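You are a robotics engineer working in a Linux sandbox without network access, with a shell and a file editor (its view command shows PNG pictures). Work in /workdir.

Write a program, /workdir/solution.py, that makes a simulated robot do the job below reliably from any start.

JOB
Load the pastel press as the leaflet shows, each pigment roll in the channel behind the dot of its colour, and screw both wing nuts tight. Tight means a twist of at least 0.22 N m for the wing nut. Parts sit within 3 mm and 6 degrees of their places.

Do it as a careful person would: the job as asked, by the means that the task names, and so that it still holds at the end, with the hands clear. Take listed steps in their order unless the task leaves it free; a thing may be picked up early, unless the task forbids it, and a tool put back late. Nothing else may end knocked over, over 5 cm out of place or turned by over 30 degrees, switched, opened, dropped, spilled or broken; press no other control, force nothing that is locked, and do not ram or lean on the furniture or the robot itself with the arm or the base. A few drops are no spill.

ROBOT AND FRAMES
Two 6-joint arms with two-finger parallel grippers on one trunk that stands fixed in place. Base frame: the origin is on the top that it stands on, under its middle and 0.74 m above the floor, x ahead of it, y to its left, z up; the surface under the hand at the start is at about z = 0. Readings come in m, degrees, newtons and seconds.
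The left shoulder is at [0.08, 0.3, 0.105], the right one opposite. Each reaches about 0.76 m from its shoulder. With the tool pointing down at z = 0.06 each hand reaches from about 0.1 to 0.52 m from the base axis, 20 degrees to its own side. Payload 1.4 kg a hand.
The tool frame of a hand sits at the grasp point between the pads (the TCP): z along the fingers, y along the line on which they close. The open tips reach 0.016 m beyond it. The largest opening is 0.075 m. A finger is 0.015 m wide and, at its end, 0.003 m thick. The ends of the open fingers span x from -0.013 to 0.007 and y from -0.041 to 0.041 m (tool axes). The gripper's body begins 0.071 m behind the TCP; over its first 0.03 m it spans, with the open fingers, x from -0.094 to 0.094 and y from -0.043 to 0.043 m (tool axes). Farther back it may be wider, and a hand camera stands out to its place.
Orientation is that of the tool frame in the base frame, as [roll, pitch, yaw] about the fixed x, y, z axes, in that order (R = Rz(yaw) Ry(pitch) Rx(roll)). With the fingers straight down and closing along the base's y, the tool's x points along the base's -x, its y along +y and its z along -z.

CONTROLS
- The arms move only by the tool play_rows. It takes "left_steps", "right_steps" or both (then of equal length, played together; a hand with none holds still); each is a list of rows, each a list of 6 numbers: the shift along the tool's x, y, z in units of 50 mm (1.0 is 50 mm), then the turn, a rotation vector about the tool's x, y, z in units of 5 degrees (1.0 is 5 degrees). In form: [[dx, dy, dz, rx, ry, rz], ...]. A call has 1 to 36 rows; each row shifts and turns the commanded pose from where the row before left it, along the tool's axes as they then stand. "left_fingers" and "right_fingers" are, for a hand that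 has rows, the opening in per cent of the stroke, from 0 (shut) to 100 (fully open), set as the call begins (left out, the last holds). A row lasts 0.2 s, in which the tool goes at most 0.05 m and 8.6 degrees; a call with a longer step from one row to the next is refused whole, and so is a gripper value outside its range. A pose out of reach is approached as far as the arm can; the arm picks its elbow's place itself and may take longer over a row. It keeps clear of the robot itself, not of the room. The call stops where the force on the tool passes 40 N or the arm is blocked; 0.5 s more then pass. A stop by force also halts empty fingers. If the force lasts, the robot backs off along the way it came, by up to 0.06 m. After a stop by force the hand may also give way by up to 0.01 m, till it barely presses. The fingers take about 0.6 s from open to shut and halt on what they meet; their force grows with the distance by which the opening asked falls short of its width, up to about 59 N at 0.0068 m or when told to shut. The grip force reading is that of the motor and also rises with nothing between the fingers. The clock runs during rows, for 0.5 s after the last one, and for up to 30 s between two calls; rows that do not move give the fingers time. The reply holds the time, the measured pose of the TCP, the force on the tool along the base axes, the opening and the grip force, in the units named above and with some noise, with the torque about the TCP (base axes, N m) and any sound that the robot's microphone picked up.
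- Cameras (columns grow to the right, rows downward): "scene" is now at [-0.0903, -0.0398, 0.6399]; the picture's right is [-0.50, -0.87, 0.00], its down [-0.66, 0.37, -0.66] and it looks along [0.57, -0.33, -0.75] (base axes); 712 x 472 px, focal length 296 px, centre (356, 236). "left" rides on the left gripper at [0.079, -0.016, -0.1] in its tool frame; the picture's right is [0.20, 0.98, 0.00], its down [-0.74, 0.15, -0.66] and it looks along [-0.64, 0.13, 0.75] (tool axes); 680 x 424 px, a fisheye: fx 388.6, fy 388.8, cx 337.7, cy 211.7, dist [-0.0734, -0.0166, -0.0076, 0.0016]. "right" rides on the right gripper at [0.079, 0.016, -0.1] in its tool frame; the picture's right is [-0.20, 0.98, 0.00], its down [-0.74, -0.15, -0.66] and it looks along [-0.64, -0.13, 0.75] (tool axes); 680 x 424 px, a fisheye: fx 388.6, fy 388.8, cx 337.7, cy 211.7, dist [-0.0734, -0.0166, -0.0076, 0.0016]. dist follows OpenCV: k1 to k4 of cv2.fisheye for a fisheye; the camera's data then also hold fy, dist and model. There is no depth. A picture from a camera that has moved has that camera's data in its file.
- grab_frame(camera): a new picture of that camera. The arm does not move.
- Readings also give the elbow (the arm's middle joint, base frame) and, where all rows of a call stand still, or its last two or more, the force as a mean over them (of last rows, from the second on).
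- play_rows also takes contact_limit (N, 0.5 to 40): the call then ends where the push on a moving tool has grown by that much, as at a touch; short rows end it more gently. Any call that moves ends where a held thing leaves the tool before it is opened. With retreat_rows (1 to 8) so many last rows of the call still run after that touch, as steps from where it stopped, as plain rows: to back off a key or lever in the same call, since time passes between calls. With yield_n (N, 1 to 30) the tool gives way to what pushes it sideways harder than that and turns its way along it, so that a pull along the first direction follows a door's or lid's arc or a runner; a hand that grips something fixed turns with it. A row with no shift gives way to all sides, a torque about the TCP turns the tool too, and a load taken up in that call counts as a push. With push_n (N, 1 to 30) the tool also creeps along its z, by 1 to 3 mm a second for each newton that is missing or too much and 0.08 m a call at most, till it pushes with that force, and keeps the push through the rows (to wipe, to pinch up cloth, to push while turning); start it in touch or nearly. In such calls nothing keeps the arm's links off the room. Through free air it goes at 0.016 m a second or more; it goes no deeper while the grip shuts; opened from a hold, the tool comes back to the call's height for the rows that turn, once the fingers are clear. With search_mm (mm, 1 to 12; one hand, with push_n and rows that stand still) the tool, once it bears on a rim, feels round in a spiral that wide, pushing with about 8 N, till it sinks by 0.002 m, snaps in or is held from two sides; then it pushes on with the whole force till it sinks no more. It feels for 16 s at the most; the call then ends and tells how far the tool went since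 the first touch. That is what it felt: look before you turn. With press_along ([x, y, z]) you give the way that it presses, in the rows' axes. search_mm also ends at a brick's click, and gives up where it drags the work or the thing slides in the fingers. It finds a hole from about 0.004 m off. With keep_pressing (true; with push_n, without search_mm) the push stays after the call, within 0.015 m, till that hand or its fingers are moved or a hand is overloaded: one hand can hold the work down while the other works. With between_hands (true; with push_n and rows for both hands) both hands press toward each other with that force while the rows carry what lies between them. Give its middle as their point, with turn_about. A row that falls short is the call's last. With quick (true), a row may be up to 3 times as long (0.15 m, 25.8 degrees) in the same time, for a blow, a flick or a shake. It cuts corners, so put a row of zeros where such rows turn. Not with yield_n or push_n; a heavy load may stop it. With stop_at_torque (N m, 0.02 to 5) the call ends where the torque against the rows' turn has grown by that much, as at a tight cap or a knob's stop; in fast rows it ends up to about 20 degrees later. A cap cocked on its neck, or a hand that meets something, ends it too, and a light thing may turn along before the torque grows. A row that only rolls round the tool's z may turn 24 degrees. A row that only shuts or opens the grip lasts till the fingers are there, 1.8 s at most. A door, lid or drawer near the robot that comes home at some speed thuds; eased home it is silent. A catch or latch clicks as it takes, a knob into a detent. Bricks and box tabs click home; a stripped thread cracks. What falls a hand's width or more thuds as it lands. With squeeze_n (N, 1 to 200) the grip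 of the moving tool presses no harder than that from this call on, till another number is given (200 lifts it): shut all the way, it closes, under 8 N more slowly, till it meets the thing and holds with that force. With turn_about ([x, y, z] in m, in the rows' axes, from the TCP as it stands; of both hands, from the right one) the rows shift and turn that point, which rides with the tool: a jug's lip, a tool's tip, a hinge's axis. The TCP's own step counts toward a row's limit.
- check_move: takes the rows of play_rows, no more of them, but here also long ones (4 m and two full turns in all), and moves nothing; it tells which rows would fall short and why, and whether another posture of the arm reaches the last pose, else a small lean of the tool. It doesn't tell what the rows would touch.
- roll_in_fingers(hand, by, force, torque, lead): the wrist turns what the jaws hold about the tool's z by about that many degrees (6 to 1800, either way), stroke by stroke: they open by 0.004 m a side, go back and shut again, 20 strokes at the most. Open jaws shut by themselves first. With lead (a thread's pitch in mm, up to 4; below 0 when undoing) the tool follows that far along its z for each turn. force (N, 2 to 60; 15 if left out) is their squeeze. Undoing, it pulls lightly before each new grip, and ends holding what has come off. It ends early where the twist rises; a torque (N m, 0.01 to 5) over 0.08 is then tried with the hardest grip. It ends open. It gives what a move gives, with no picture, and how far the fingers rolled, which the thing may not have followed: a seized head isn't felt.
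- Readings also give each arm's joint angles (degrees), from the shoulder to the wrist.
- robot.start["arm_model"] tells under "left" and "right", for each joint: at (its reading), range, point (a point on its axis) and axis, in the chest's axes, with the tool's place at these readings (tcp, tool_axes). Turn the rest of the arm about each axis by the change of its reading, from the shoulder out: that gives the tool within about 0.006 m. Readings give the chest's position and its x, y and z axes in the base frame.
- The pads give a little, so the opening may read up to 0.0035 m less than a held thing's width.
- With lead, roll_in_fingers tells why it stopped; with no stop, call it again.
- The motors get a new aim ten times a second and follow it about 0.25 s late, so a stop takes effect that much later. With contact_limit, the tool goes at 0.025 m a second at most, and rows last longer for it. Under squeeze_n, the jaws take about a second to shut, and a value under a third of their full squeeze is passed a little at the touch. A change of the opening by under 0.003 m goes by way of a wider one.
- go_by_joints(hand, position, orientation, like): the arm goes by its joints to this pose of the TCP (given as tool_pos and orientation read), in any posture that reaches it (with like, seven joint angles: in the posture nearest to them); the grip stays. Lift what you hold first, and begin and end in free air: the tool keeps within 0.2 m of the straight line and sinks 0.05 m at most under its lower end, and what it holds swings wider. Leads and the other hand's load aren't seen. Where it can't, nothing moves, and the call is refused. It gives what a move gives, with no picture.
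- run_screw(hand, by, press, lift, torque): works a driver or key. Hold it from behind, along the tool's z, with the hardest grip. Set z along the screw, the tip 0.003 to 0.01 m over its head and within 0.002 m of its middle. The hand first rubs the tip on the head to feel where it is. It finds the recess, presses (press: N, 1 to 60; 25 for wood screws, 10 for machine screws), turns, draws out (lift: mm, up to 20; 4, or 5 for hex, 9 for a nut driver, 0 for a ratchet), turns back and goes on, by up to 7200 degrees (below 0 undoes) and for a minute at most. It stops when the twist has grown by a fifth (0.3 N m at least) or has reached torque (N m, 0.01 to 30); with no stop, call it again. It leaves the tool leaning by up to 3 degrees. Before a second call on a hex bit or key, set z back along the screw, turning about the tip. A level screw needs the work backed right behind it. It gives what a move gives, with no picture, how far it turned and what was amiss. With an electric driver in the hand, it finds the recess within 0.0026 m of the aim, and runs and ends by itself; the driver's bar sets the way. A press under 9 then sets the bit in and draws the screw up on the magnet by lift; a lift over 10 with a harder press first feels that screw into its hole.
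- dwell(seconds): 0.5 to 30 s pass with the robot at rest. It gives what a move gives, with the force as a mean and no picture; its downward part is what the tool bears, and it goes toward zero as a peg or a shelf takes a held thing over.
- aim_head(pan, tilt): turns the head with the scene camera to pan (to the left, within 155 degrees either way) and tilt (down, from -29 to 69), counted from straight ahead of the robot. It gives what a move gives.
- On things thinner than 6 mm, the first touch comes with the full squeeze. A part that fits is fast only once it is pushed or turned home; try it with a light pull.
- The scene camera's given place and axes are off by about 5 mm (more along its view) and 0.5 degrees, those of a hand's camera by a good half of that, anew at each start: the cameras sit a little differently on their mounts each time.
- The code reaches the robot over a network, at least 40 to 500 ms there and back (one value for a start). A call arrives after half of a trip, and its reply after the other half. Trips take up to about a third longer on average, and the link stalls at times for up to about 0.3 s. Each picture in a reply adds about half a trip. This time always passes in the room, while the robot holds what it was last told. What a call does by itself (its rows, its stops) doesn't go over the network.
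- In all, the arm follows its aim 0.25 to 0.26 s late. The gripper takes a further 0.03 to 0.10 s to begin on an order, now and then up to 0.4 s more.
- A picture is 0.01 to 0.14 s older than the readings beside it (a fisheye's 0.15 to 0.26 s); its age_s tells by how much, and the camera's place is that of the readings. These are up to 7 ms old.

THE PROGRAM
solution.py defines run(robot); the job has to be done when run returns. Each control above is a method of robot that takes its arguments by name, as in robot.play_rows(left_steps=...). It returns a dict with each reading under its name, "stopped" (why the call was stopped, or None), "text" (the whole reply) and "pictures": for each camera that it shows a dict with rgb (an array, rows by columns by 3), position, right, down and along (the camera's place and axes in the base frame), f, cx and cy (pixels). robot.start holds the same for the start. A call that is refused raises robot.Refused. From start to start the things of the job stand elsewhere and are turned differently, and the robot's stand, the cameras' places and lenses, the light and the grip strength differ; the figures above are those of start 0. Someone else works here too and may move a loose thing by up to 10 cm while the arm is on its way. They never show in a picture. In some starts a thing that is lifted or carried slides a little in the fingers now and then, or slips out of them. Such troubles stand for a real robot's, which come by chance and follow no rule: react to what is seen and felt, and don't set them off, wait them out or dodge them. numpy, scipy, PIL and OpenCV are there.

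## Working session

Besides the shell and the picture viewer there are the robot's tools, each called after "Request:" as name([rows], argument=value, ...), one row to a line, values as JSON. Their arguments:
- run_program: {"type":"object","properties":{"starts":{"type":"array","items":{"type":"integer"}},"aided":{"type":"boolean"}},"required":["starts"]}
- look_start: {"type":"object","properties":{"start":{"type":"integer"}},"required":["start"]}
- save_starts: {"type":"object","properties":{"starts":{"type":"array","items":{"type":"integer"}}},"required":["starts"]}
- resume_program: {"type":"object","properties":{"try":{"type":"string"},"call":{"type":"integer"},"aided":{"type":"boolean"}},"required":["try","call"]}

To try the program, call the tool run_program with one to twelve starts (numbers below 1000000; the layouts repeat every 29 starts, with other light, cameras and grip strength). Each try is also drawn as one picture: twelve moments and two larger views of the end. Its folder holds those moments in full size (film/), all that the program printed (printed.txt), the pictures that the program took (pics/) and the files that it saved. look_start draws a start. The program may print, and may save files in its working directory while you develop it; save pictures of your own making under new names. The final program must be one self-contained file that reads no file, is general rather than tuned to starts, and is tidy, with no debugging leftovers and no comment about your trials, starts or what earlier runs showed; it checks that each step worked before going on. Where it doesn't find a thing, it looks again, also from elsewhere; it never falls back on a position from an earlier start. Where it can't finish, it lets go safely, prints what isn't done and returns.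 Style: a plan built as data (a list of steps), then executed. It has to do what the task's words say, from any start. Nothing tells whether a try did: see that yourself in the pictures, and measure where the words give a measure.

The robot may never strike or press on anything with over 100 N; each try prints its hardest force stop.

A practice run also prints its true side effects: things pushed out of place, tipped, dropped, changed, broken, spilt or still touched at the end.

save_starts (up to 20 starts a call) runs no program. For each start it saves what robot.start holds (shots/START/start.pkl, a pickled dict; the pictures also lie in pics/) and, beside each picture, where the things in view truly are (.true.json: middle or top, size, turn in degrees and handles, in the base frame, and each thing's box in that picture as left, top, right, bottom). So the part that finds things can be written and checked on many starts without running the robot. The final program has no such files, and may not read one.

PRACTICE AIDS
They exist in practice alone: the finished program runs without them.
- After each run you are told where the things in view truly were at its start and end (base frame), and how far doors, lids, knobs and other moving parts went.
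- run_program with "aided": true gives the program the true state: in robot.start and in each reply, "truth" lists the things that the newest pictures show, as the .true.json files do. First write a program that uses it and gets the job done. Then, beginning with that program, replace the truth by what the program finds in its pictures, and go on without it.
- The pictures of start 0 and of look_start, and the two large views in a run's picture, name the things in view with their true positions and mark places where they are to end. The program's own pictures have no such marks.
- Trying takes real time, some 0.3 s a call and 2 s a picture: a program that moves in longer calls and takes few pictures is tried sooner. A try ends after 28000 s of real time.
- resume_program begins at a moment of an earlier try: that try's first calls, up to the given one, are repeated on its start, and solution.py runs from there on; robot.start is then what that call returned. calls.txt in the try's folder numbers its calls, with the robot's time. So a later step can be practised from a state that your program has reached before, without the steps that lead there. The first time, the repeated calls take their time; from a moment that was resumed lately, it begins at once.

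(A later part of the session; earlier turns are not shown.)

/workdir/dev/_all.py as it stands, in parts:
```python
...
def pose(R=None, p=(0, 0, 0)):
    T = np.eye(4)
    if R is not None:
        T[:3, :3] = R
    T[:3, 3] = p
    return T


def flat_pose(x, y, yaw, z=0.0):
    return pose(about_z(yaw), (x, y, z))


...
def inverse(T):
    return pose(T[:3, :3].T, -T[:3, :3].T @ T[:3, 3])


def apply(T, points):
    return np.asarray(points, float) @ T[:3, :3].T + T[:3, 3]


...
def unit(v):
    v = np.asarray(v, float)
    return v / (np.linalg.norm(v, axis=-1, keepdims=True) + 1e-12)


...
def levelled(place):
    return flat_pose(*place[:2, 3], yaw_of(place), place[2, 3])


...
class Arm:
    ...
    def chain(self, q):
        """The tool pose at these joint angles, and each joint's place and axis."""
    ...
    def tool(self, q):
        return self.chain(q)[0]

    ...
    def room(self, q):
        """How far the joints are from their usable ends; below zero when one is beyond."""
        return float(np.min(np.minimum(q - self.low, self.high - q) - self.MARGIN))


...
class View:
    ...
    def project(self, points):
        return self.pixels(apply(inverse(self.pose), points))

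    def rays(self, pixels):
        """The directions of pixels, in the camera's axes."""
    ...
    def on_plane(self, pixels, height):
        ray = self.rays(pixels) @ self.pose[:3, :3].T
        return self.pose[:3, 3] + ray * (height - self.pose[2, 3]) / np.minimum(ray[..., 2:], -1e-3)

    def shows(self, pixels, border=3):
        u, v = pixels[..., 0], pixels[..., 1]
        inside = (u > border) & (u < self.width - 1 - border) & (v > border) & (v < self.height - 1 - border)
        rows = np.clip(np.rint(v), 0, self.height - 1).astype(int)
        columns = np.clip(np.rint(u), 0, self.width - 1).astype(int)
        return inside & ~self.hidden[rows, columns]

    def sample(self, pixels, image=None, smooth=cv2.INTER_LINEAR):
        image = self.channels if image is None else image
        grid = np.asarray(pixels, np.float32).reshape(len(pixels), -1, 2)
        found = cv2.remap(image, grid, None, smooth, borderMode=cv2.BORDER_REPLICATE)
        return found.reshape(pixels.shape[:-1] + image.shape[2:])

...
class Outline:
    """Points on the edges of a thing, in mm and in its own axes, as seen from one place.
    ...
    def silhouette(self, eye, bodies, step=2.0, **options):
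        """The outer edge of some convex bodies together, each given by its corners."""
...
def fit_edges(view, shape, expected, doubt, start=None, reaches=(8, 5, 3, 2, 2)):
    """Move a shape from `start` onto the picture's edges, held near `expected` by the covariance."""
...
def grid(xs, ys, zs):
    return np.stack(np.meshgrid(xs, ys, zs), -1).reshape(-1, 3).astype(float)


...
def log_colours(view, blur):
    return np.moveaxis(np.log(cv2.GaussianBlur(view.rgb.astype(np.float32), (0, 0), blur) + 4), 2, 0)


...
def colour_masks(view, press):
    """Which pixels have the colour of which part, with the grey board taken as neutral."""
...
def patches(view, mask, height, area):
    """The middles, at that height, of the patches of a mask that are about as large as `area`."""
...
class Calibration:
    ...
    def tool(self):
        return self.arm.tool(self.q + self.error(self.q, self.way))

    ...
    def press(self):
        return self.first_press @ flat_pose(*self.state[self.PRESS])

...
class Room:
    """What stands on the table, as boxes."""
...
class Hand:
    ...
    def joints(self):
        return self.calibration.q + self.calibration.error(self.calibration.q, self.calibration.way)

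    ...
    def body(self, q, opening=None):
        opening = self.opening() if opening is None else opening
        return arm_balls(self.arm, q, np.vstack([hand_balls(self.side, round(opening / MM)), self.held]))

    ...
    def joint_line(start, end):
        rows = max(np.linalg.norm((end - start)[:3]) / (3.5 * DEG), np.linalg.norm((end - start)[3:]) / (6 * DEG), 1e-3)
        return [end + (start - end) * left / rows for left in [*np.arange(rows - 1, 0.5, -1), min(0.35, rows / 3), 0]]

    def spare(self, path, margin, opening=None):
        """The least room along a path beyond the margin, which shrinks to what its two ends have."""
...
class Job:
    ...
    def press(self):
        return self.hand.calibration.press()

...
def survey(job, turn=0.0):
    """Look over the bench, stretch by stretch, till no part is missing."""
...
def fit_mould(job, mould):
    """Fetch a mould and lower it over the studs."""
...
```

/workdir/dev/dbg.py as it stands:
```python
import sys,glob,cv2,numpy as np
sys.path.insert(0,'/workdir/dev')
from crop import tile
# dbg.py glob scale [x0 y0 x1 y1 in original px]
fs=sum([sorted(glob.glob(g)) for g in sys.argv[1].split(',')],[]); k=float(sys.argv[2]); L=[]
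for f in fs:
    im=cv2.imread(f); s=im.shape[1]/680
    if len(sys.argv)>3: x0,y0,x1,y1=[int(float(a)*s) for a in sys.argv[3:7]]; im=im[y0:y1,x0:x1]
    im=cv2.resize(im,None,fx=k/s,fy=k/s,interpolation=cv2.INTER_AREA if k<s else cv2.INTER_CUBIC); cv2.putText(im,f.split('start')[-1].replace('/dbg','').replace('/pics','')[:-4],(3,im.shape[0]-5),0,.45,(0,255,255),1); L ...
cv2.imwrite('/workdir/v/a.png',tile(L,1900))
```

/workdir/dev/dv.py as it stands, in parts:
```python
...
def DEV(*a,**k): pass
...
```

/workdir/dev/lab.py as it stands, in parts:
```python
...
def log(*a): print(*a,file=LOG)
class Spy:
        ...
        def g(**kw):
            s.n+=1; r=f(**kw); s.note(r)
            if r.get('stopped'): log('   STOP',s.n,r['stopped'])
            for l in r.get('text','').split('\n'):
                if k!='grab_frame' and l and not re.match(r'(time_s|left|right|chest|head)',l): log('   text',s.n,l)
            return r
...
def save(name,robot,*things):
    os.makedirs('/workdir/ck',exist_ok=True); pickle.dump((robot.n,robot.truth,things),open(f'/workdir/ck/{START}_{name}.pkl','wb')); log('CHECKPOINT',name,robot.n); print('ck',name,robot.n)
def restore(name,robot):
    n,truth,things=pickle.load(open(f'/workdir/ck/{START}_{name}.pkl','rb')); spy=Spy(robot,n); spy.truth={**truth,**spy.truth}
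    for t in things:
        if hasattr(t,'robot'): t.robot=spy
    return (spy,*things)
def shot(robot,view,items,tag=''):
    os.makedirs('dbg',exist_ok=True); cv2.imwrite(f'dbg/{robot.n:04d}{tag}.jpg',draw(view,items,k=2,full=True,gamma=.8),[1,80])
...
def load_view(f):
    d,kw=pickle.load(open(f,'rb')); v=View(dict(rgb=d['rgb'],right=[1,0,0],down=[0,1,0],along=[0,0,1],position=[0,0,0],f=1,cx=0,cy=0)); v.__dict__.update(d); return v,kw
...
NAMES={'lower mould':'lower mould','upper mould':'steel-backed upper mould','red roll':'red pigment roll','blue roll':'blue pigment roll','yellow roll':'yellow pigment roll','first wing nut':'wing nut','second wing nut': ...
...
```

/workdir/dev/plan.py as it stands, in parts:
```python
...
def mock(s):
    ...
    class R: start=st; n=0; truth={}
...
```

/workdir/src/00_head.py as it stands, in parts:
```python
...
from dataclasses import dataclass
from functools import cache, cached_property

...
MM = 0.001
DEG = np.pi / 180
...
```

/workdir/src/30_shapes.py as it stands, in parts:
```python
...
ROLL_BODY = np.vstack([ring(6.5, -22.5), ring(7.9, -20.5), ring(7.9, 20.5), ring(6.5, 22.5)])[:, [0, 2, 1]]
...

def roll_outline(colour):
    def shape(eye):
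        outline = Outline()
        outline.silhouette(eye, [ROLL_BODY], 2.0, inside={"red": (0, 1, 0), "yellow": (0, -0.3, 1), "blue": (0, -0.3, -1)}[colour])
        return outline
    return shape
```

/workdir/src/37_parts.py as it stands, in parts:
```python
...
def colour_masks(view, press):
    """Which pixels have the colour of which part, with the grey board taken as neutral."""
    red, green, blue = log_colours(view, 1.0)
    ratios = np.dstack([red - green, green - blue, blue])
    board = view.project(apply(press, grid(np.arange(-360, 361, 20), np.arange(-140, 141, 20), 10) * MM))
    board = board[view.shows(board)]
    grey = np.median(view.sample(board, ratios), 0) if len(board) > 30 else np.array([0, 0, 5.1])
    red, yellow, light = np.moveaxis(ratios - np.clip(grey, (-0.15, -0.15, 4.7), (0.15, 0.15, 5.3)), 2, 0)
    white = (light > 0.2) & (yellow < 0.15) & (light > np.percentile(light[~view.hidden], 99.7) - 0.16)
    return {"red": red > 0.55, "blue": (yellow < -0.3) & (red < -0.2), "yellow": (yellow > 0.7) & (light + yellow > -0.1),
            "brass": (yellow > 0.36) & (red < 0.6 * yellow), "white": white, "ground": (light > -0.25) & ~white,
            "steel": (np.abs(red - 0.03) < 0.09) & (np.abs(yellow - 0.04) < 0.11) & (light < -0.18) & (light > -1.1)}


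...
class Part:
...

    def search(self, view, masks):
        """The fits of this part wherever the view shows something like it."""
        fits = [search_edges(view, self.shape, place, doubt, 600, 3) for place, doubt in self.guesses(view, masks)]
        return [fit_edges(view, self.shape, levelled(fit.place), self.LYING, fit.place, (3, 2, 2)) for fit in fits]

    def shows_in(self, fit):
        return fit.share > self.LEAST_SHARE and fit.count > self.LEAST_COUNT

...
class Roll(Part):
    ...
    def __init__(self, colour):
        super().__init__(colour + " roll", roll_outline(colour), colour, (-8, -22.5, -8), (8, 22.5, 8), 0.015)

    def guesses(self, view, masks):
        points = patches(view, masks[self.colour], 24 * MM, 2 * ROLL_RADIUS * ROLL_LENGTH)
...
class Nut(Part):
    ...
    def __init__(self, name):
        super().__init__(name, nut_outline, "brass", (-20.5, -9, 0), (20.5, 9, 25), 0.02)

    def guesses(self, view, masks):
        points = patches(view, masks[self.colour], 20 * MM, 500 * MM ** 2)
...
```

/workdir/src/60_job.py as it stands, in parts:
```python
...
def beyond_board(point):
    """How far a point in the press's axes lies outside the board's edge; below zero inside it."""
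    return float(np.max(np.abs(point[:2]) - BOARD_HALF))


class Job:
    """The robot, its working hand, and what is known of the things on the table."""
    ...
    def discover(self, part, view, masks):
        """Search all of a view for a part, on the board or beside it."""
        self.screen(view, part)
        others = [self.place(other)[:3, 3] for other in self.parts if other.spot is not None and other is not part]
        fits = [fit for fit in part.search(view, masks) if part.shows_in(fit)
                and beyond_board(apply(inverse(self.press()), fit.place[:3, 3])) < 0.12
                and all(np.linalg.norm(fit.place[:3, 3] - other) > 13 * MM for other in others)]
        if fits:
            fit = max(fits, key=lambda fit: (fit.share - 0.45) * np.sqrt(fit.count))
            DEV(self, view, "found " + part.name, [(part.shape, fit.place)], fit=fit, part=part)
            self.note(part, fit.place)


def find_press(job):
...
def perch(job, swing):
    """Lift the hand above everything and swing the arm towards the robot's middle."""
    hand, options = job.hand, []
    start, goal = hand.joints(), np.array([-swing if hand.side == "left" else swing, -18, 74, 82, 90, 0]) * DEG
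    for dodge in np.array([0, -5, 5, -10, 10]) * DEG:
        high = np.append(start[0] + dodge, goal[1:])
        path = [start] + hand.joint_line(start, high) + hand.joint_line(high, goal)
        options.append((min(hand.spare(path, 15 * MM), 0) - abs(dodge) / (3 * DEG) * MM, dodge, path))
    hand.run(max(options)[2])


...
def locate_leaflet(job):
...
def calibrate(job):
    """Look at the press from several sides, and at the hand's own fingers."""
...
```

View /workdir/v/a.png

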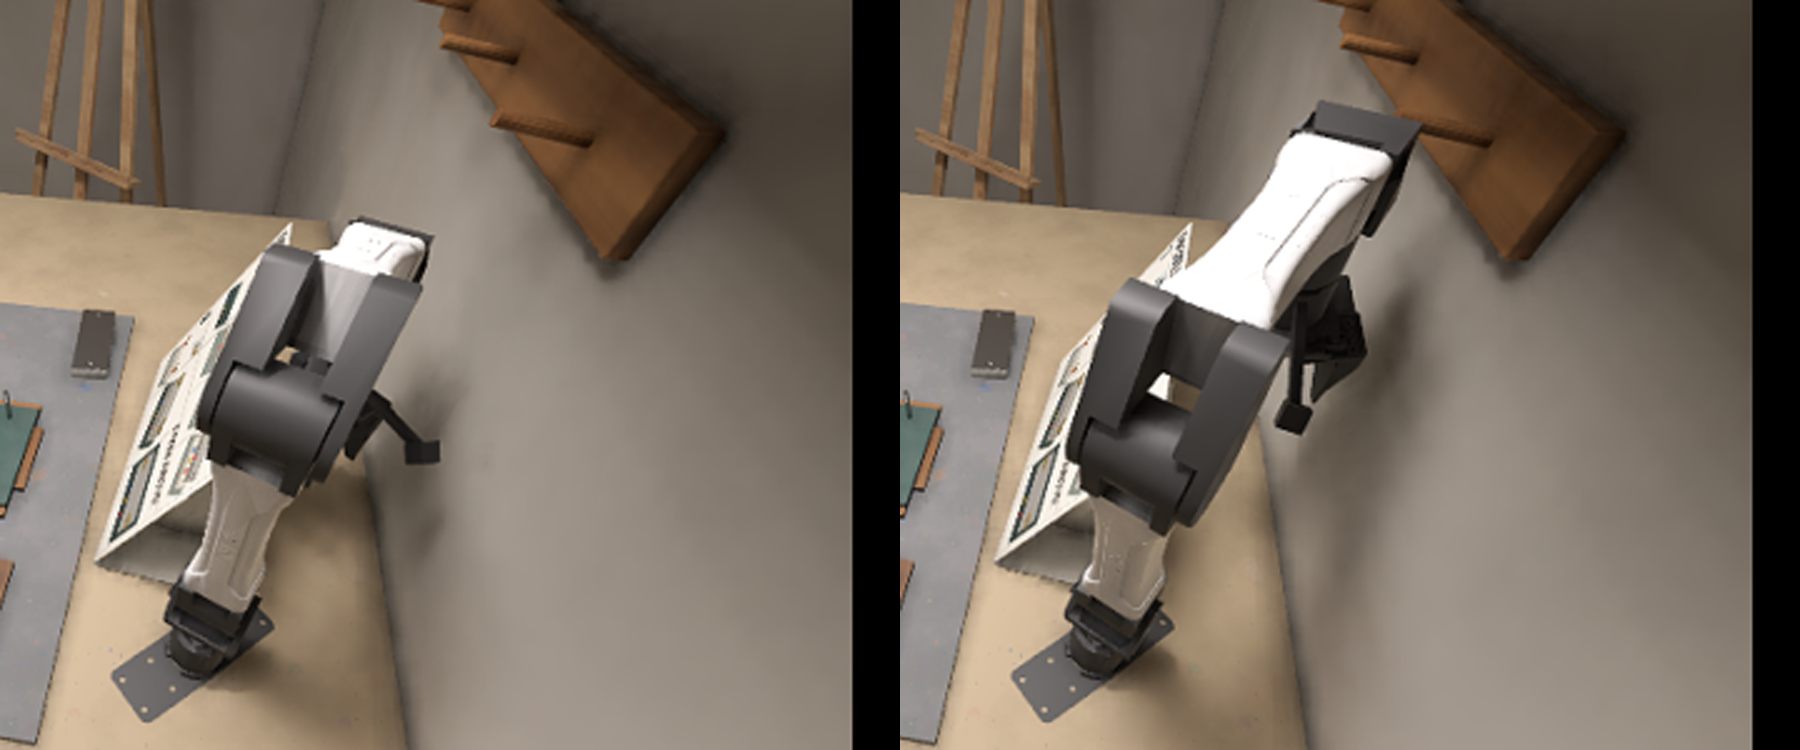

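```bash
cd /workdir; python3 - <<'E'
import sys; sys.path.insert(0,'/workdir/dev')
from lab import *
v,kw=load_view('runs/022_start138/views/0004.pkl')
im=cv2.resize(v.rgb[...,::-1],None,fx=2,fy=2); cv2.imwrite('v/a.png',im)
print(v.pose)
E
```

```text
[[-0.57 -0.65  0.5  -0.1 ]
 [-0.82  0.45 -0.35 -0.04]
 [-0.   -0.61 -0.79  0.64]
 [ 0.    0.    0.    1.  ]]
```

View /workdir/v/a.png

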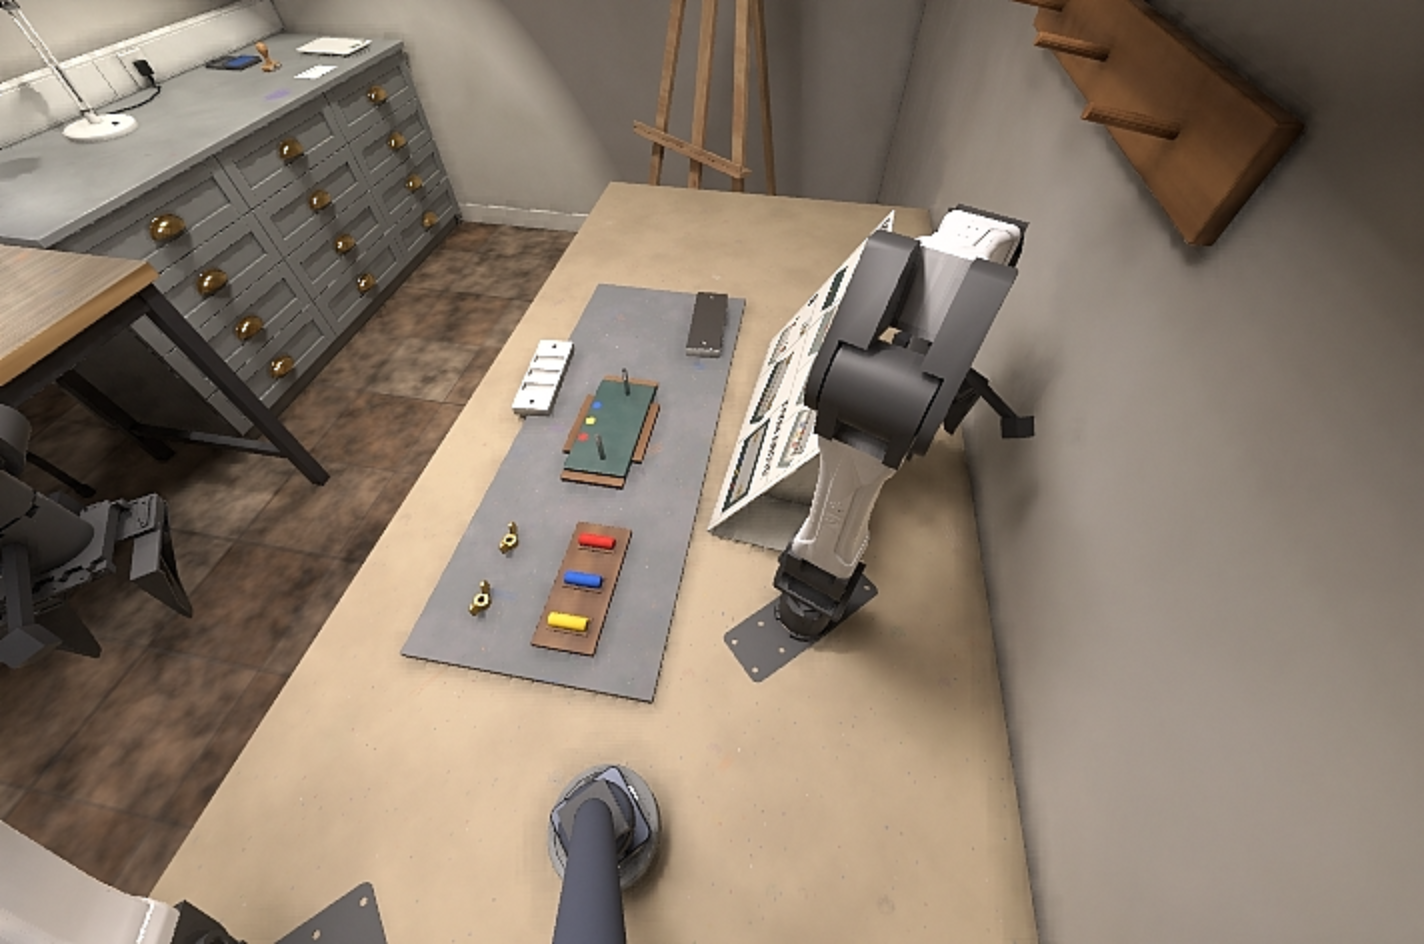

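```bash
cd /workdir; python3 - <<'E'
import sys; sys.path.insert(0,'/workdir/dev')
from lab import *
from plan import mock
v,kw=load_view('runs/022_start138/views/0004.pkl')
w=[v.on_plane(np.array(p)/2,0) for p in [(1040,940),(1000,680),(966,440)]]; print(w)
d=unit(w[2]-w[0]); n=np.array([-d[1],d[0],0]); print(np.degrees(np.arctan2(d[1],d[0])), n, n@(np.array([.06,-.3,0])-w[0]))
def hit(px,off):
    r=v.pose[:3,:3]@v.rays(np.array(px)/2); c=v.pose[:3,3]; t=(off-n@(c-w[0]))/(n@r); return c+t*r
np.set_printoptions(precision=3)
for p,o in [((1205,246),0),((1303,125),0),((1176,130),.02)]: print(hit(p,o))
b=hit((1176,130),.02)
for o in (.06,.08,.1,.12): print(o,hit((1085,113),o), d@(hit((1085,113),o)-b))
job=mock(22); hand=job.hand
start=hand.joints(); goal=np.array([35,-18,74,82,90,0])*DEG
for dodge in (0,-5,-10):
  high=np.append(start[0]+dodge*DEG,goal[1:]); P=hand.joint_line(start,high)
  print(dodge,hand.spare([start]+P+hand.joint_line(high,goal),15*MM))
  for q in P[::2]:
    t,p,a=hand.arm.chain(q); print((q/DEG).round(),p[3],p[4],t[:3,3], 'wall',(( hand.body(q)[:,:3]-w[0])@n-hand.body(q)[:,3]).min().round(3), job.room.gap(hand.body(q)).__round__(3))
print(job.press()@job.leaflet)
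E
```

```text
[array([-0.3 , -0.26,  0.  ]), array([-0.13, -0.43,  0.  ]), array([ 0.13, -0.69,  0.  ])]
-45.30513151352608 [0.71 0.7  0.  ] 0.22782457442993598
[ 0.002 -0.565  0.424]
[-0.001 -0.562  0.506]
[ 0.079 -0.615  0.469]
0.06 [ 0.165 -0.645  0.452] 0.08187390029797012
0.08 [ 0.143 -0.594  0.468] 0.030111982460354614
0.1 [ 0.121 -0.543  0.483] -0.02164993537726082
0.12 [ 0.099 -0.492  0.499] -0.07341185321487628
0 -0.02854877625038413
[-66.  -3. 104.  74.  90. -60.] [ 0.165 -0.536  0.382] [ 0.183 -0.578  0.312] [ 0.128 -0.55   0.141] wall 0.039 0.014
[-66.  -6.  98.  76.  90. -48.] [ 0.157 -0.519  0.42 ] [ 0.179 -0.568  0.356] [ 0.135 -0.553  0.179] wall 0.054 -0.005
[-66.  -9.  92.  77.  90. -36.] [ 0.147 -0.496  0.455] [ 0.172 -0.553  0.399] [ 0.142 -0.55   0.217] wall 0.058 0.0
[-66. -12.  86.  79.  90. -24.] [ 0.135 -0.469  0.488] [ 0.163 -0.532  0.44 ] [ 0.148 -0.543  0.256] wall 0.066 0.023
[-66. -15.  80.  80.  90. -13.] [ 0.121 -0.437  0.517] [ 0.151 -0.505  0.478] [ 0.152 -0.532  0.294] wall 0.072 0.029
[-66. -17.  75.  82.  90.  -2.] [ 0.107 -0.405  0.539] [ 0.138 -0.477  0.509] [ 0.155 -0.519  0.328] wall 0.074 0.045
-5 -0.02114138035723518
[-67.  -3. 104.  74.  90. -60.] [ 0.163 -0.537  0.382] [ 0.181 -0.578  0.312] [ 0.126 -0.551  0.141] wall 0.037 0.016
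[-67.  -6.  98.  76.  90. -48.] [ 0.152 -0.521  0.42 ] [ 0.173 -0.571  0.356] [ 0.129 -0.554  0.179] wall 0.048 0.001
[-68.  -9.  92.  77.  90. -36.] [ 0.139 -0.5    0.455] [ 0.162 -0.557  0.399] [ 0.132 -0.553  0.217] wall 0.049 0.01
[-69. -12.  86.  79.  90. -24.] [ 0.126 -0.473  0.488] [ 0.15  -0.537  0.44 ] [ 0.134 -0.548  0.256] wall 0.055 0.032
[-70. -15.  80.  80.  90. -13.] [ 0.111 -0.441  0.517] [ 0.136 -0.511  0.478] [ 0.136 -0.538  0.294] wall 0.054 0.043
[-71. -17.  75.  82.  90.  -2.] [ 0.098 -0.409  0.539] [ 0.123 -0.483  0.509] [ 0.136 -0.526  0.328] wall 0.055 0.046
-10 -0.012276439606220903
[-67.  -3. 104.  74.  90. -60.] [ 0.161 -0.537  0.382] [ 0.179 -0.579  0.312] [ 0.124 -0.552  0.141] wall 0.036 0.018
[-69.  -6.  98.  76.  90. -48.] [ 0.147 -0.523  0.42 ] [ 0.166 -0.574  0.356] [ 0.123 -0.556  0.179] wall 0.042 0.006
[-71.  -9.  92.  77.  90. -36.] [ 0.131 -0.503  0.455] [ 0.152 -0.561  0.399] [ 0.122 -0.556  0.217] wall 0.04 0.019
[-72. -12.  86.  79.  90. -24.] [ 0.116 -0.476  0.488] [ 0.137 -0.542  0.44 ] [ 0.12  -0.551  0.256] wall 0.043 0.039
[-74. -15.  80.  80.  90. -13.] [ 0.101 -0.444  0.517] [ 0.121 -0.516  0.478] [ 0.119 -0.543  0.294] wall 0.037 0.043
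[-76. -17.  75.  82.  90.  -2.] [ 0.088 -0.412  0.539] [ 0.108 -0.488  0.509] [ 0.117 -0.532  0.328] wall 0.037 0.046
[[-0.629 -0.777  0.     0.356]
 [ 0.777 -0.629  0.    -0.431]
 [ 0.     0.     1.     0.   ]
 [ 0.     0.     0.     1.   ]]
```

```bash
cd /workdir; cat > /tmp/p.py <<'E'
import sys; sys.path.insert(0,'/workdir/dev')
from lab import *
from plan import mock
job=mock(22); hand=job.hand
ev=Room(); W=flat_pose(-.3,-.26,-45.3*DEG); ev.boxes={}; ev.put('wall',W,(-500,-100,0),(2000,0,1000))
ev2=Room(); ev2.boxes={}; b=apply(inverse(W),(.079,-.615,.469))/MM; print(b); ev2.put('peg',W,(b[0]-10,0,460),(b[0]+400,105,490)); ev2.put('rack',W,(b[0]-95,0,420),(2000,22,510))
start=hand.joints()
res=[]
for mid in grid((-20,-25,-30,-35),(95,105,115),(60,70,80)):
 for goal in [(-18,74,82),(-28,80,80),(-35,85,80)]:
  for dodge in (-5,-10,-15):
    m=np.r_[start[0]/DEG+dodge,mid,90,0]*DEG; h=np.r_[start[0]/DEG+dodge,goal,90,0]*DEG; g=h.copy(); g[0]=35*DEG
    P=hand.joint_line(start,m)+hand.joint_line(m,h)+hand.joint_line(h,g); B=[hand.body(q) for q in P]
    r=[min(R.gap(b) for b in B)/MM for R in (job.room,ev,ev2)]
    res.append((min(r),np.round(r),mid,goal,dodge,hand.arm.tool(m)[2,3].round(3),hand.arm.tool(h)[2,3].round(3)))
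for r in sorted(res,key=lambda r:-r[0])[:25]: print(*r)
E
python3 /tmp/p.py
```

```text
[518.92  19.69 469.  ]
13.973397097000666 [14. 29. 15.] [-25.  95.  80.] (-28, 80, 80) -15 0.254 0.343
11.615781575886587 [19. 18. 12.] [-20.  95.  80.] (-28, 80, 80) -15 0.238 0.343
10.974455387822012 [12. 30. 11.] [-30.  95.  70.] (-28, 80, 80) -15 0.291 0.343
10.210335349064232 [10. 32. 11.] [-20.  95.  80.] (-28, 80, 80) -10 0.238 0.343
9.68250775941468 [10. 32. 18.] [-30.  95.  80.] (-28, 80, 80) -15 0.269 0.343
9.630508773254897 [10. 32. 25.] [-35. 105.  80.] (-28, 80, 80) -15 0.231 0.343
9.169266279301917 [ 9. 32. 22.] [-30. 105.  80.] (-28, 80, 80) -15 0.219 0.343
7.682188703282924 [ 8. 17. 12.] [-30. 105.  60.] (-28, 80, 80) -15 0.254 0.343
7.4610751201799745 [ 7. 32. 22.] [-30. 115.  80.] (-28, 80, 80) -15 0.171 0.343
7.27634668840723 [17. 17.  7.] [-25.  95.  70.] (-28, 80, 80) -15 0.272 0.343
7.1697979472614275 [ 7. 32. 14.] [-35.  95.  70.] (-28, 80, 80) -15 0.308 0.343
5.301365094731919 [ 5. 32. 20.] [-35.  95.  80.] (-28, 80, 80) -15 0.283 0.343
5.132008778746686 [10. 32.  5.] [-35.  95.  60.] (-28, 80, 80) -15 0.337 0.343
4.72950979792261 [ 5. 32. 15.] [-25.  95.  80.] (-28, 80, 80) -10 0.254 0.343
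4.537502740997918 [ 5.  7. 13.] [-20. 105.  70.] (-28, 80, 80) -15 0.198 0.343
4.537033169673171 [ 5. 32.  9.] [-30.  95.  70.] (-28, 80, 80) -10 0.291 0.343
4.460966928363615 [14.  4.  9.] [-25. 105.  60.] (-28, 80, 80) -15 0.234 0.343
3.9883702294796937 [ 4. 29. 16.] [-35. 105.  60.] (-28, 80, 80) -15 0.273 0.343
3.7570343428685002 [22.  4.  4.] [-20.  95.  70.] (-28, 80, 80) -15 0.252 0.343
3.522575934352928 [ 4.  9. 13.] [-25. 115.  60.] (-28, 80, 80) -15 0.174 0.343
3.4606457485758453 [ 7. 32.  3.] [-25.  95.  70.] (-28, 80, 80) -10 0.272 0.343
3.293484642990119 [10. 34.  3.] [-20.  95.  80.] (-18, 74, 82) -10 0.238 0.335
3.293484642990119 [ 7. 34.  3.] [-25.  95.  70.] (-18, 74, 82) -10 0.272 0.335
3.293484642990119 [ 5. 37.  3.] [-25.  95.  80.] (-18, 74, 82) -10 0.254 0.335
3.293484642990119 [ 5. 37.  3.] [-30.  95.  70.] (-18, 74, 82) -10 0.291 0.335
```

```bash
cd /workdir; python3 - <<'E'
import re
def sub(f,a,b,n=1):
    s=open(f).read(); assert s.count(a)>=1,(f,a); open(f,'w').write(s.replace(a,b) if n==0 else s.replace(a,b,n))
sub('src/60_job.py','''    """Lift the hand above everything and swing the arm towards the robot's middle."""
    hand, options = job.hand, []
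    start, goal = hand.joints(), np.array([-swing if hand.side == "left" else swing, -18, 74, 82, 90, 0]) * DEG
    for dodge in np.array([0, -5, 5, -10, 10]) * DEG:
        high = np.append(start[0] + dodge, goal[1:])
        path = [start] + hand.joint_line(start, high) + hand.joint_line(high, goal)
        options.append((min(hand.spare(path, 15 * MM), 0) - abs(dodge) / (3 * DEG) * MM, dodge, path))
''','''    """Draw the hand in, lift it above everything and swing the arm towards the robot's middle."""
    hand, options = job.hand, []
    start, goal = hand.joints(), np.array([-swing if hand.side == "left" else swing, -28, 80, 80, 90, 0]) * DEG
    postures = [np.array([-26, 95, 80, 90, 0]) * DEG, goal[1:]] if hand.tool()[2, 3] < 0.25 else [goal[1:]]
    for dodge in np.arange(-15, 16, 5) * DEG:
        corners = [start, *(np.append(start[0] + dodge, posture) for posture in postures), goal]
        path = [start] + [q for a, b in zip(corners, corners[1:]) for q in hand.joint_line(a, b)]
        options.append((min(hand.spare(path, 20 * MM), 0) - abs(dodge) / (5 * DEG) * MM, dodge, path))
    DEV(job, None, "perch", options=[o[0] / MM for o in options])
''')
sub('src/30_shapes.py','''def roll_outline(colour):
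    def shape(eye):
        outline = Outline()
        outline.silhouette(eye, [ROLL_BODY], 2.0, inside={"red": (0, 1, 0), "yellow": (0, -0.3, 1), "blue": (0, -0.3, -1)}[colour])
        return outline
    return shape
''','''def roll_outline(colour, eye):
    outline = Outline()
    outline.silhouette(eye, [ROLL_BODY], 2.0, inside={"red": (0, 1, 0), "yellow": (0, -0.3, 1), "blue": (0, -0.3, -1)}[colour])
    return outline
''')
sub('src/37_parts.py','roll_outline(colour), colour','partial(roll_outline, colour), colour')
sub('src/00_head.py','cache, cached_property','cache, cached_property, partial')
sub('dev/lab.py','''        if hasattr(t,'robot'): t.robot=spy
''','''        if hasattr(t,'robot'): t.robot=spy
        if getattr(t,'hand',None): t.hand.robot=spy
''')
open('dev/lab.py','a').write('''
def guarded(f):
    def run(robot):
        try: f(robot)
        except Exception as e:
            import traceback; log(traceback.format_exc()); print('FAILED',type(e).__name__,e)
    return run
''')
E
cat > solution.py <<'E'
import sys; sys.path.insert(0,'/workdir/dev')
from lab import *
@guarded
def run(robot):
    job=Job(Spy(robot)); find_press(job); locate_leaflet(job); calibrate(job); survey(job)
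    save('cal',job.robot,job)
    fit_mould(job,job.lower); save('lower',job.robot,job)
E
python3 - <<'E'
import sys; sys.path.insert(0,'/workdir/dev')
from lab import *
for s in (117,135,118):
    for f in sorted(glob.glob(f'/workdir/runs/022_start{s}/views/*.pkl')):
        v,kw=load_view(f)
        if kw['tag']=='survey': print(s,f[-8:],end=' ')
E
python3 dev/dbg.py 'runs/022_start117/dbg/0021surv*,runs/022_start117/dbg/0023surv*,runs/022_start135/dbg/0021surv*,runs/022_start135/dbg/0019surv*' 1.3
```

```text
117 0023.pkl 117 0025.pkl 117 0027.pkl 117 0029.pkl 117 0031.pkl 117 0033.pkl 117 0035.pkl 135 0023.pkl 135 0025.pkl 135 0027.pkl 135 0029.pkl 118 0023.pkl 118 0025.pkl 118 0027.pkl 
```

View /workdir/v/a.png

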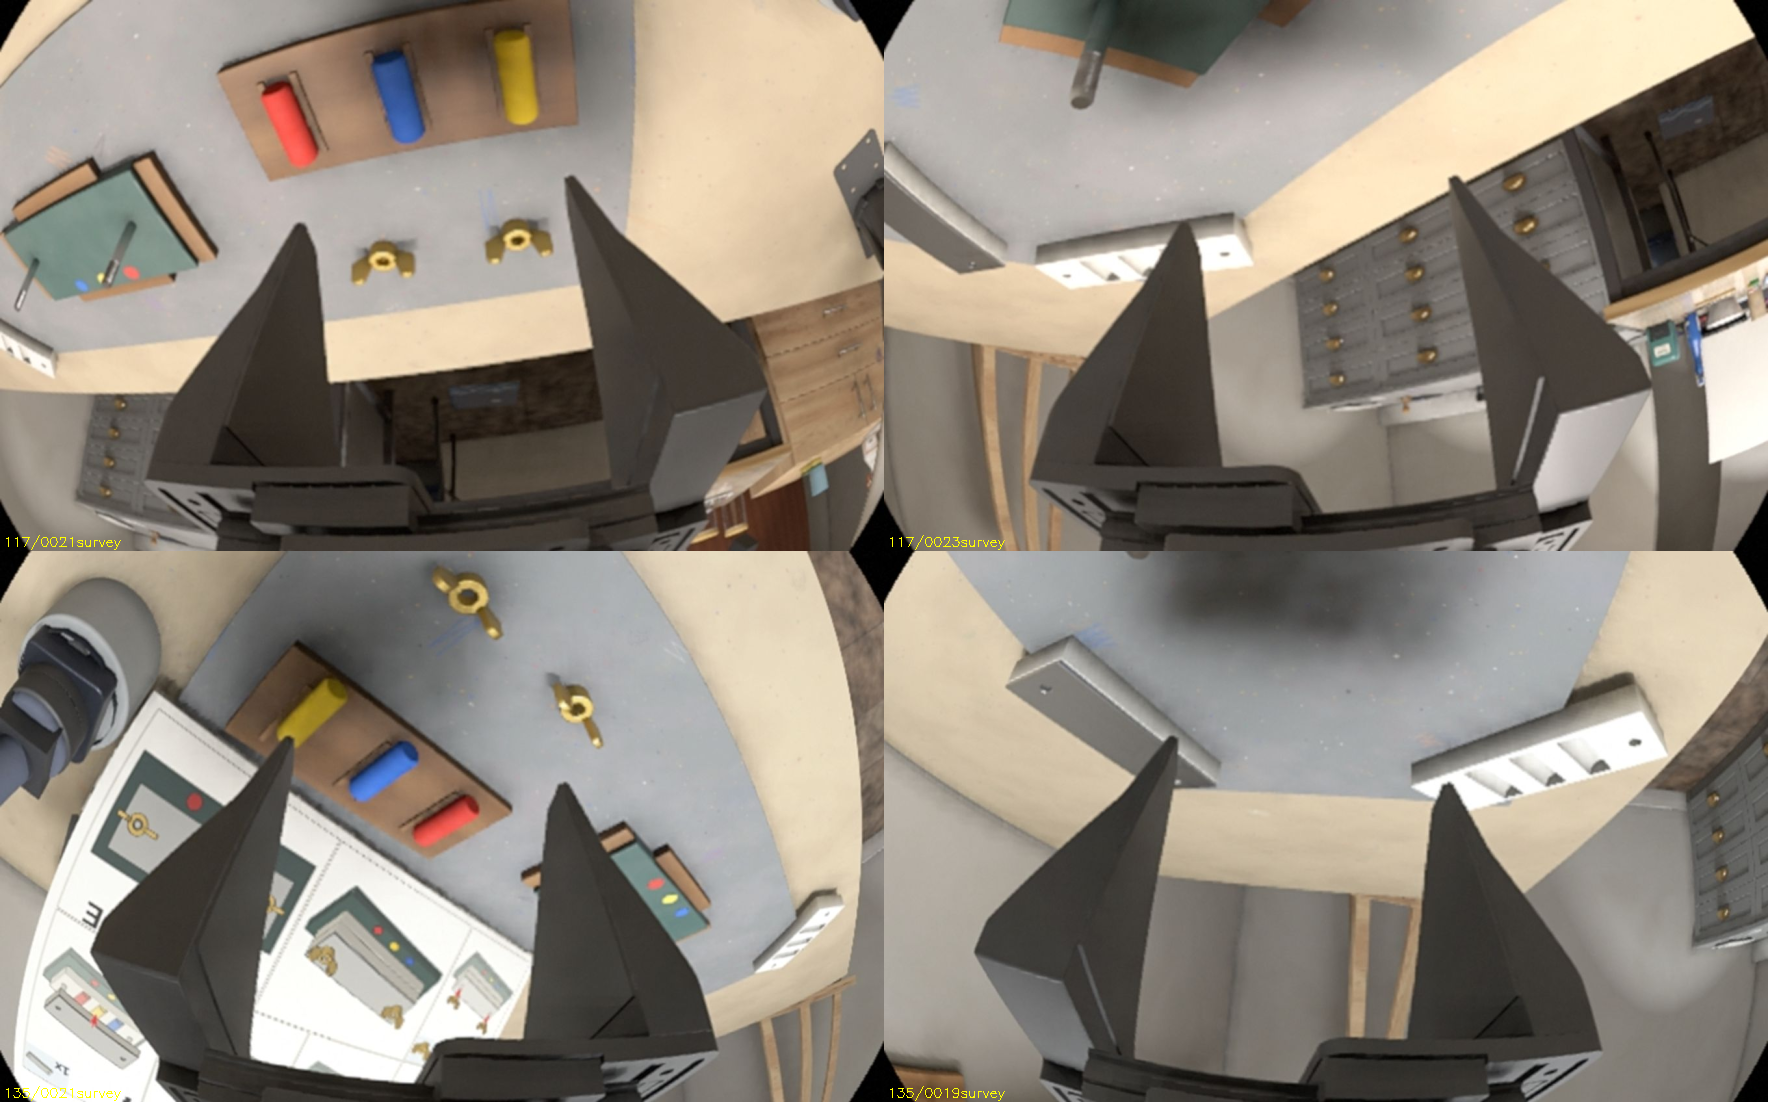

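```bash
cd /workdir; python3 - <<'E'
import sys; sys.path.insert(0,'/workdir/dev')
from lab import *
for s in (117,135,118,122,130,131,142):
    v,kw=load_view(f'/workdir/runs/022_start{s}/views/0021.pkl'); press=kw['press']
    red, green, blue = log_colours(v, 1.0)
    ratios = np.dstack([red - green, green - blue, blue])
    board = v.project(apply(press, grid(np.arange(-360, 361, 20), np.arange(-140, 141, 20), 10) * MM)); board = board[v.shows(board)]
    grey = np.median(v.sample(board, ratios), 0)
    out=[]
    for p in [(315,35,30),(288,35,18),(260,35,30),(205,35,30)]:
        px=v.project(apply(press,np.array(p)*MM)).astype(int); out.append(ratios[px[1],px[0]]-grey)
    m=colour_masks(v,press)
    print(s,grey,*out,m['yellow'].sum(),m['red'].sum(),m['blue'].sum(),len(patches(v,m['yellow'],24*MM,2*ROLL_RADIUS*ROLL_LENGTH)))
E
```

```text
117 [0.04 0.04 5.08] [ 0.24  1.54 -1.99] [ 0.24  0.2  -0.95] [-0.61 -0.74 -0.11] [ 1.15  0.12 -0.86] 192 3749 1709 0
135 [-0.01 -0.01  5.12] [ 0.2   1.35 -1.58] [ 0.3   0.32 -0.96] [-0.57 -0.66  0.29] [ 1.18  0.12 -0.9 ] 18 1323 1183 0
118 [-0.01  0.02  5.03] [ 0.24  1.56 -1.92] [ 0.21  0.16 -0.81] [-0.62 -0.73 -0.  ] [ 1.22  0.13 -0.89] 379 3579 1748 0Traceback (most recent call last):
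  File "<stdin>", line 4, in <module>
  File "/workdir/dev/lab.py", line 38, in load_view
    d,kw=pickle.load(open(f,'rb')); v=View(dict(rgb=d['rgb'],right=[1,0,0],down=[0,1,0],along=[0,0,1],position=[0,0,0],f=1,cx=0,cy=0)); v.__dict__.update(d); return v,kw
                     ~~~~^^^^^^^^
FileNotFoundError: [Errno 2] No such file or directory: '/workdir/runs/022_start122/views/0021.pkl'
```

```bash
cd /workdir; cat > dev/ed.py <<'E'
def sub(f,a,b,n=1):
    f='/workdir/src/'+f if not f.startswith('/') else f
    s=open(f).read(); assert s.count(a)>=1,(f,a); assert n==0 or s.count(a)==1,('many',f,a); open(f,'w').write(s.replace(a,b))
E
python3 - <<'E'
import sys; sys.path.insert(0,'/workdir/dev')
from ed import sub
sub('37_parts.py','(light + yellow > -0.1)','(light + yellow > -0.9)')
sub('37_parts.py','''        return [fit_edges(view, self.shape, levelled(fit.place), self.LYING, fit.place, (3, 2, 2)) for fit in fits]
''','''        fits = [fit_edges(view, self.shape, levelled(fit.place), self.LYING, fit.place, (3, 2, 2)) for fit in fits]
        return [fit for fit in fits if self.shows_in(fit) and self.coloured(view, masks, fit.place)]

    def coloured(self, view, masks, place):
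        """Whether the view has the part's colour at enough of the points that must have it."""
        pixels = view.project(apply(place, self.core))
        return view.sample(pixels, masks[self.colour].astype(np.float32))[view.shows(pixels)].sum() >= 4
''')
sub('37_parts.py','''
    def search(self, view, masks):
        def coloured(fit):
            pixels = view.project(apply(fit.place, grid((-58, -52, 52, 58), (-18, 0, 18), self.height / MM) * MM))
            return view.sample(pixels, masks[self.colour].astype(np.float32))[view.shows(pixels)].sum() >= 4
        return [fit for fit in super().search(view, masks) if coloured(fit)]
''','''        self.core = grid((-58, -52, 52, 58), (-18, 0, 18), height / MM) * MM
''')
sub('37_parts.py','''(8, 22.5, 8), 0.015)
''','''(8, 22.5, 8), 0.015)
        self.core = grid(0, (-17, -8, 0, 8, 17), 0) * MM
''')
sub('37_parts.py','''(20.5, 9, 25), 0.02)
''','''(20.5, 9, 25), 0.02)
        self.core = np.vstack([grid((-15, 15), 0, (14, 19)), grid((-7, 7), 0, 7)]) * MM
''')
sub('60_job.py','''        fits = [fit for fit in part.search(view, masks) if part.shows_in(fit)
                and beyond_board(''','''        fits = [fit for fit in part.search(view, masks)
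                if beyond_board(''')
E
cat dev/det.py; python3 dev/det.py 'runs/022_start*/views/*.pkl' survey 2>&1 | cut -c1-260 | head -40
```

```text
from lab import *
parts={'lower mould':Mould('lower',lower_outline,LOWER_HEIGHT,.12,'white'),'steel-backed upper mould':Mould('upper',upper_outline,UPPER_HEIGHT,.25,'steel'),'red pigment roll':Roll('red'),'blue pigment roll':Roll('blue'),'yellow pigment roll':Roll('yellow'),'wing nut':Nut('nut')}
sel=sys.argv[2] if len(sys.argv)>2 else ''
for f in sorted(glob.glob(sys.argv[1])):
    v,kw=load_view(f)
    if kw['tag']!='survey': continue
    S=int(re.search(r'start(\d+)',f).group(1))
    T=kw['truth']; b=T['press work board'][0]; B=flat_pose(*b['centre'][:2],b['yaw']*DEG); C=kw['press']@inverse(B)
    masks=colour_masks(v,kw['press']); line=f'{S} {f[-8:-4]}'
    for n,p in parts.items():
        if not re.search(sel,n): continue
        t0=time.time(); fits=sorted(p.search(v,masks),key=lambda f:-f.score); dt=time.time()-t0
        tr=[C@flat_pose(*t['centre'][:2],t['yaw']*DEG,t['centre'][2]-(p.low[2]+p.high[2])/2*MM) for t in T.get(n) or [t for t in truth_of(S%29) if t['name']==n]]
        seen=[];out=''
        for fit in fits:
            if any(np.linalg.norm(fit.place[:3,3]-q)<.02 for q in seen) or fit.share<.3: continue
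            seen.append(fit.place[:3,3]); d=min([(np.linalg.norm(t[:3,3]-fit.place[:3,3])/MM,wrap(yaw_of(t)-yaw_of(fit.place),np.pi)/DEG) for t in tr])
            out+=f" [{fit.share:.2f} n{fit.count} "+(f"{d[0]:.0f}mm {d[1]:.0f}°" if d[0]<25 else "WRONG")+f" R{np.linalg.norm(fit.place[:3,3]-v.pose[:3,3]):.2f}]"
        if out: line+=f' | {p.name[:5]}'+out
    if '|' in line: print(line,flush=True)
Traceback (most recent call last):
  File "/workdir/dev/det.py", line 2, in <module>
    parts={'lower mould':Mould('lower',lower_outline,LOWER_HEIGHT,.12,'white'),'steel-backed upper mould':Mould('upper',upper_outline,UPPER_HEIGHT,.25,'steel'),'red pigment roll':Roll('red'),'blue pigment roll':Roll('blue'),'yellow pigment roll':Roll('yellow')
                         ~~~~~^^^^^^^^^^^^^^^^^^^^^^^^^^^^^^^^^^^^^^^^^^^^^^^^
TypeError: Mould.__init__() missing 1 required positional argument: 'mass'
```

```bash
cd /workdir; python3 - <<'E'
s=open('dev/det.py').read().split('\n')
s[1]="parts={NAMES[p.name]:p for p in Job(None).parts}"
open('dev/det.py','w').write('\n'.join(s).replace("if kw['tag']!='survey': continue","if not re.match('survey|found',kw['tag']): continue"))
E
python3 dev/det.py 'runs/022_start*/views/002[0-3].pkl' 'roll|nut' 2>&1 | cut -c1-260 | head -40
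```

```text
117 0021 | yello [0.97 n57 5mm -0° R0.24] | secon [0.92 n79 8mm 0° R0.34]
118 0021 | yello [0.98 n56 6mm 0° R0.24] | secon [0.92 n61 4mm 1° R0.32]
122 0022 | yello [0.98 n56 5mm -0° R0.23]
131 0021 | yello [0.97 n57 7mm -0° R0.22]
135 0021 | yello [0.97 n46 3mm 0° R0.27] | secon [0.88 n69 4mm -0° R0.24]
```

Request:
run_program(starts=[117,138,124], aided=true)

```text
start 117: the program ran to its end; ended at 81 s after 30 calls; force stops 0; side effects: none; picture: runs/023_start117/film.png
truly, at the start (base frame, m): lower mould middle [0.728, -0.396, 0.019], turned 89.0 degrees; steel-backed upper mould middle [0.6, -0.523, 0.02], turned 175.0 degrees; blue pigment roll middle [0.242, -0.098, 0.026], turned 135.0 degrees; yellow pigment roll middle [0.203, -0.059, 0.026], turned 135.0 degrees; red pigment roll middle [0.281, -0.136, 0.026], turned 135.0 degrees; wing nut middle [0.351, -0.045, 0.023], turned 135.0 degrees; wing nut middle [0.291, 0.016, 0.023], turned 135.0 degrees; press bed middle [0.455, -0.252, 0.042], turned 135.0 degrees; press work board middle [0.45, -0.257, 0.011], turned 135.0 degrees; leaflet middle [0.282, -0.529, 0.133], turned 140.0 degrees
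truly, at the end (base frame, m): lower mould middle [0.728, -0.396, 0.019], turned 89.0 degrees; steel-backed upper mould middle [0.6, -0.523, 0.02], turned 175.0 degrees; blue pigment roll middle [0.242, -0.098, 0.026], turned 135.0 degrees; yellow pigment roll middle [0.203, -0.059, 0.026], turned 135.0 degrees; red pigment roll middle [0.281, -0.136, 0.026], turned 135.0 degrees; wing nut middle [0.351, -0.045, 0.023], turned 135.0 degrees; wing nut middle [0.291, 0.016, 0.023], turned 135.0 degrees; leaflet middle [0.277, -0.537, 0.133], turned 142.0 degrees; press work board middle [0.45, -0.257, 0.011], turned 135.0 degrees; press bed middle [0.455, -0.252, 0.042], turned 135.0 degrees
ck cal 22
FAILED Trouble a pose is out of reach

start 138: the program ran to its end; ended at 142 s after 56 calls; force stops 0; side effects: none; picture: runs/023_start138/film.png
truly, at the start (base frame, m): lower mould middle [0.618, -0.214, 0.019], turned -40.0 degrees; steel-backed upper mould middle [0.58, -0.518, 0.02], turned 139.0 degrees; blue pigment roll middle [0.242, -0.098, 0.026], turned 135.0 degrees; yellow pigment roll middle [0.203, -0.059, 0.026], turned 135.0 degrees; red pigment roll middle [0.281, -0.136, 0.026], turned 135.0 degrees; wing nut middle [0.351, -0.045, 0.023], turned 135.0 degrees; wing nut middle [0.291, 0.016, 0.023], turned 135.0 degrees; leaflet middle [0.281, -0.492, 0.133], turned 129.0 degrees
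truly, at the end (base frame, m): lower mould middle [0.451, -0.257, 0.033], turned -45.0 degrees; steel-backed upper mould middle [0.58, -0.518, 0.02], turned 139.0 degrees; blue pigment roll middle [0.242, -0.098, 0.026], turned 135.0 degrees; yellow pigment roll middle [0.203, -0.059, 0.026], turned 135.0 degrees; red pigment roll middle [0.281, -0.136, 0.026], turned 135.0 degrees; wing nut middle [0.351, -0.045, 0.023], turned 135.0 degrees; wing nut middle [0.291, 0.016, 0.023], turned 135.0 degrees; press bed middle [0.455, -0.252, 0.042], turned 135.0 degrees; press work board middle [0.45, -0.257, 0.011], turned 135.0 degrees; leaflet middle [0.281, -0.492, 0.133], turned 129.0 degrees
ck cal 22
ck lower 56

start 124: the program ran to its end; ended at 141 s after 54 calls; force stops 0; side effects: none; picture: runs/023_start124/film.png
truly, at the start (base frame, m): lower mould middle [0.582, -0.196, 0.019], turned 139.0 degrees; steel-backed upper mould middle [0.598, -0.443, 0.02], turned -45.0 degrees; blue pigment roll middle [0.242, -0.098, 0.026], turned 135.0 degrees; yellow pigment roll middle [0.203, -0.059, 0.026], turned 135.0 degrees; red pigment roll middle [0.281, -0.136, 0.026], turned 135.0 degrees; wing nut middle [0.351, -0.045, 0.023], turned 135.0 degrees; wing nut middle [0.291, 0.016, 0.023], turned 135.0 degrees; press bed middle [0.455, -0.252, 0.042], turned 135.0 degrees; press work board middle [0.45, -0.257, 0.011], turned 135.0 degrees; leaflet middle [0.317, -0.535, 0.133], turned 139.0 degrees
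truly, at the end (base frame, m): lower mould middle [0.451, -0.257, 0.033], turned 135.0 degrees; steel-backed upper mould middle [0.598, -0.443, 0.02], turned -45.0 degrees; blue pigment roll middle [0.242, -0.098, 0.026], turned 135.0 degrees; yellow pigment roll middle [0.203, -0.059, 0.026], turned 135.0 degrees; red pigment roll middle [0.281, -0.137, 0.026], turned 135.0 degrees; wing nut middle [0.351, -0.045, 0.023], turned 135.0 degrees; wing nut middle [0.291, 0.016, 0.023], turned 135.0 degrees; press bed middle [0.455, -0.253, 0.042], turned 135.0 degrees; press work board middle [0.45, -0.257, 0.011], turned 135.0 degrees; leaflet middle [0.317, -0.535, 0.133], turned 139.0 degrees
ck cal 24
ck lower 54
```

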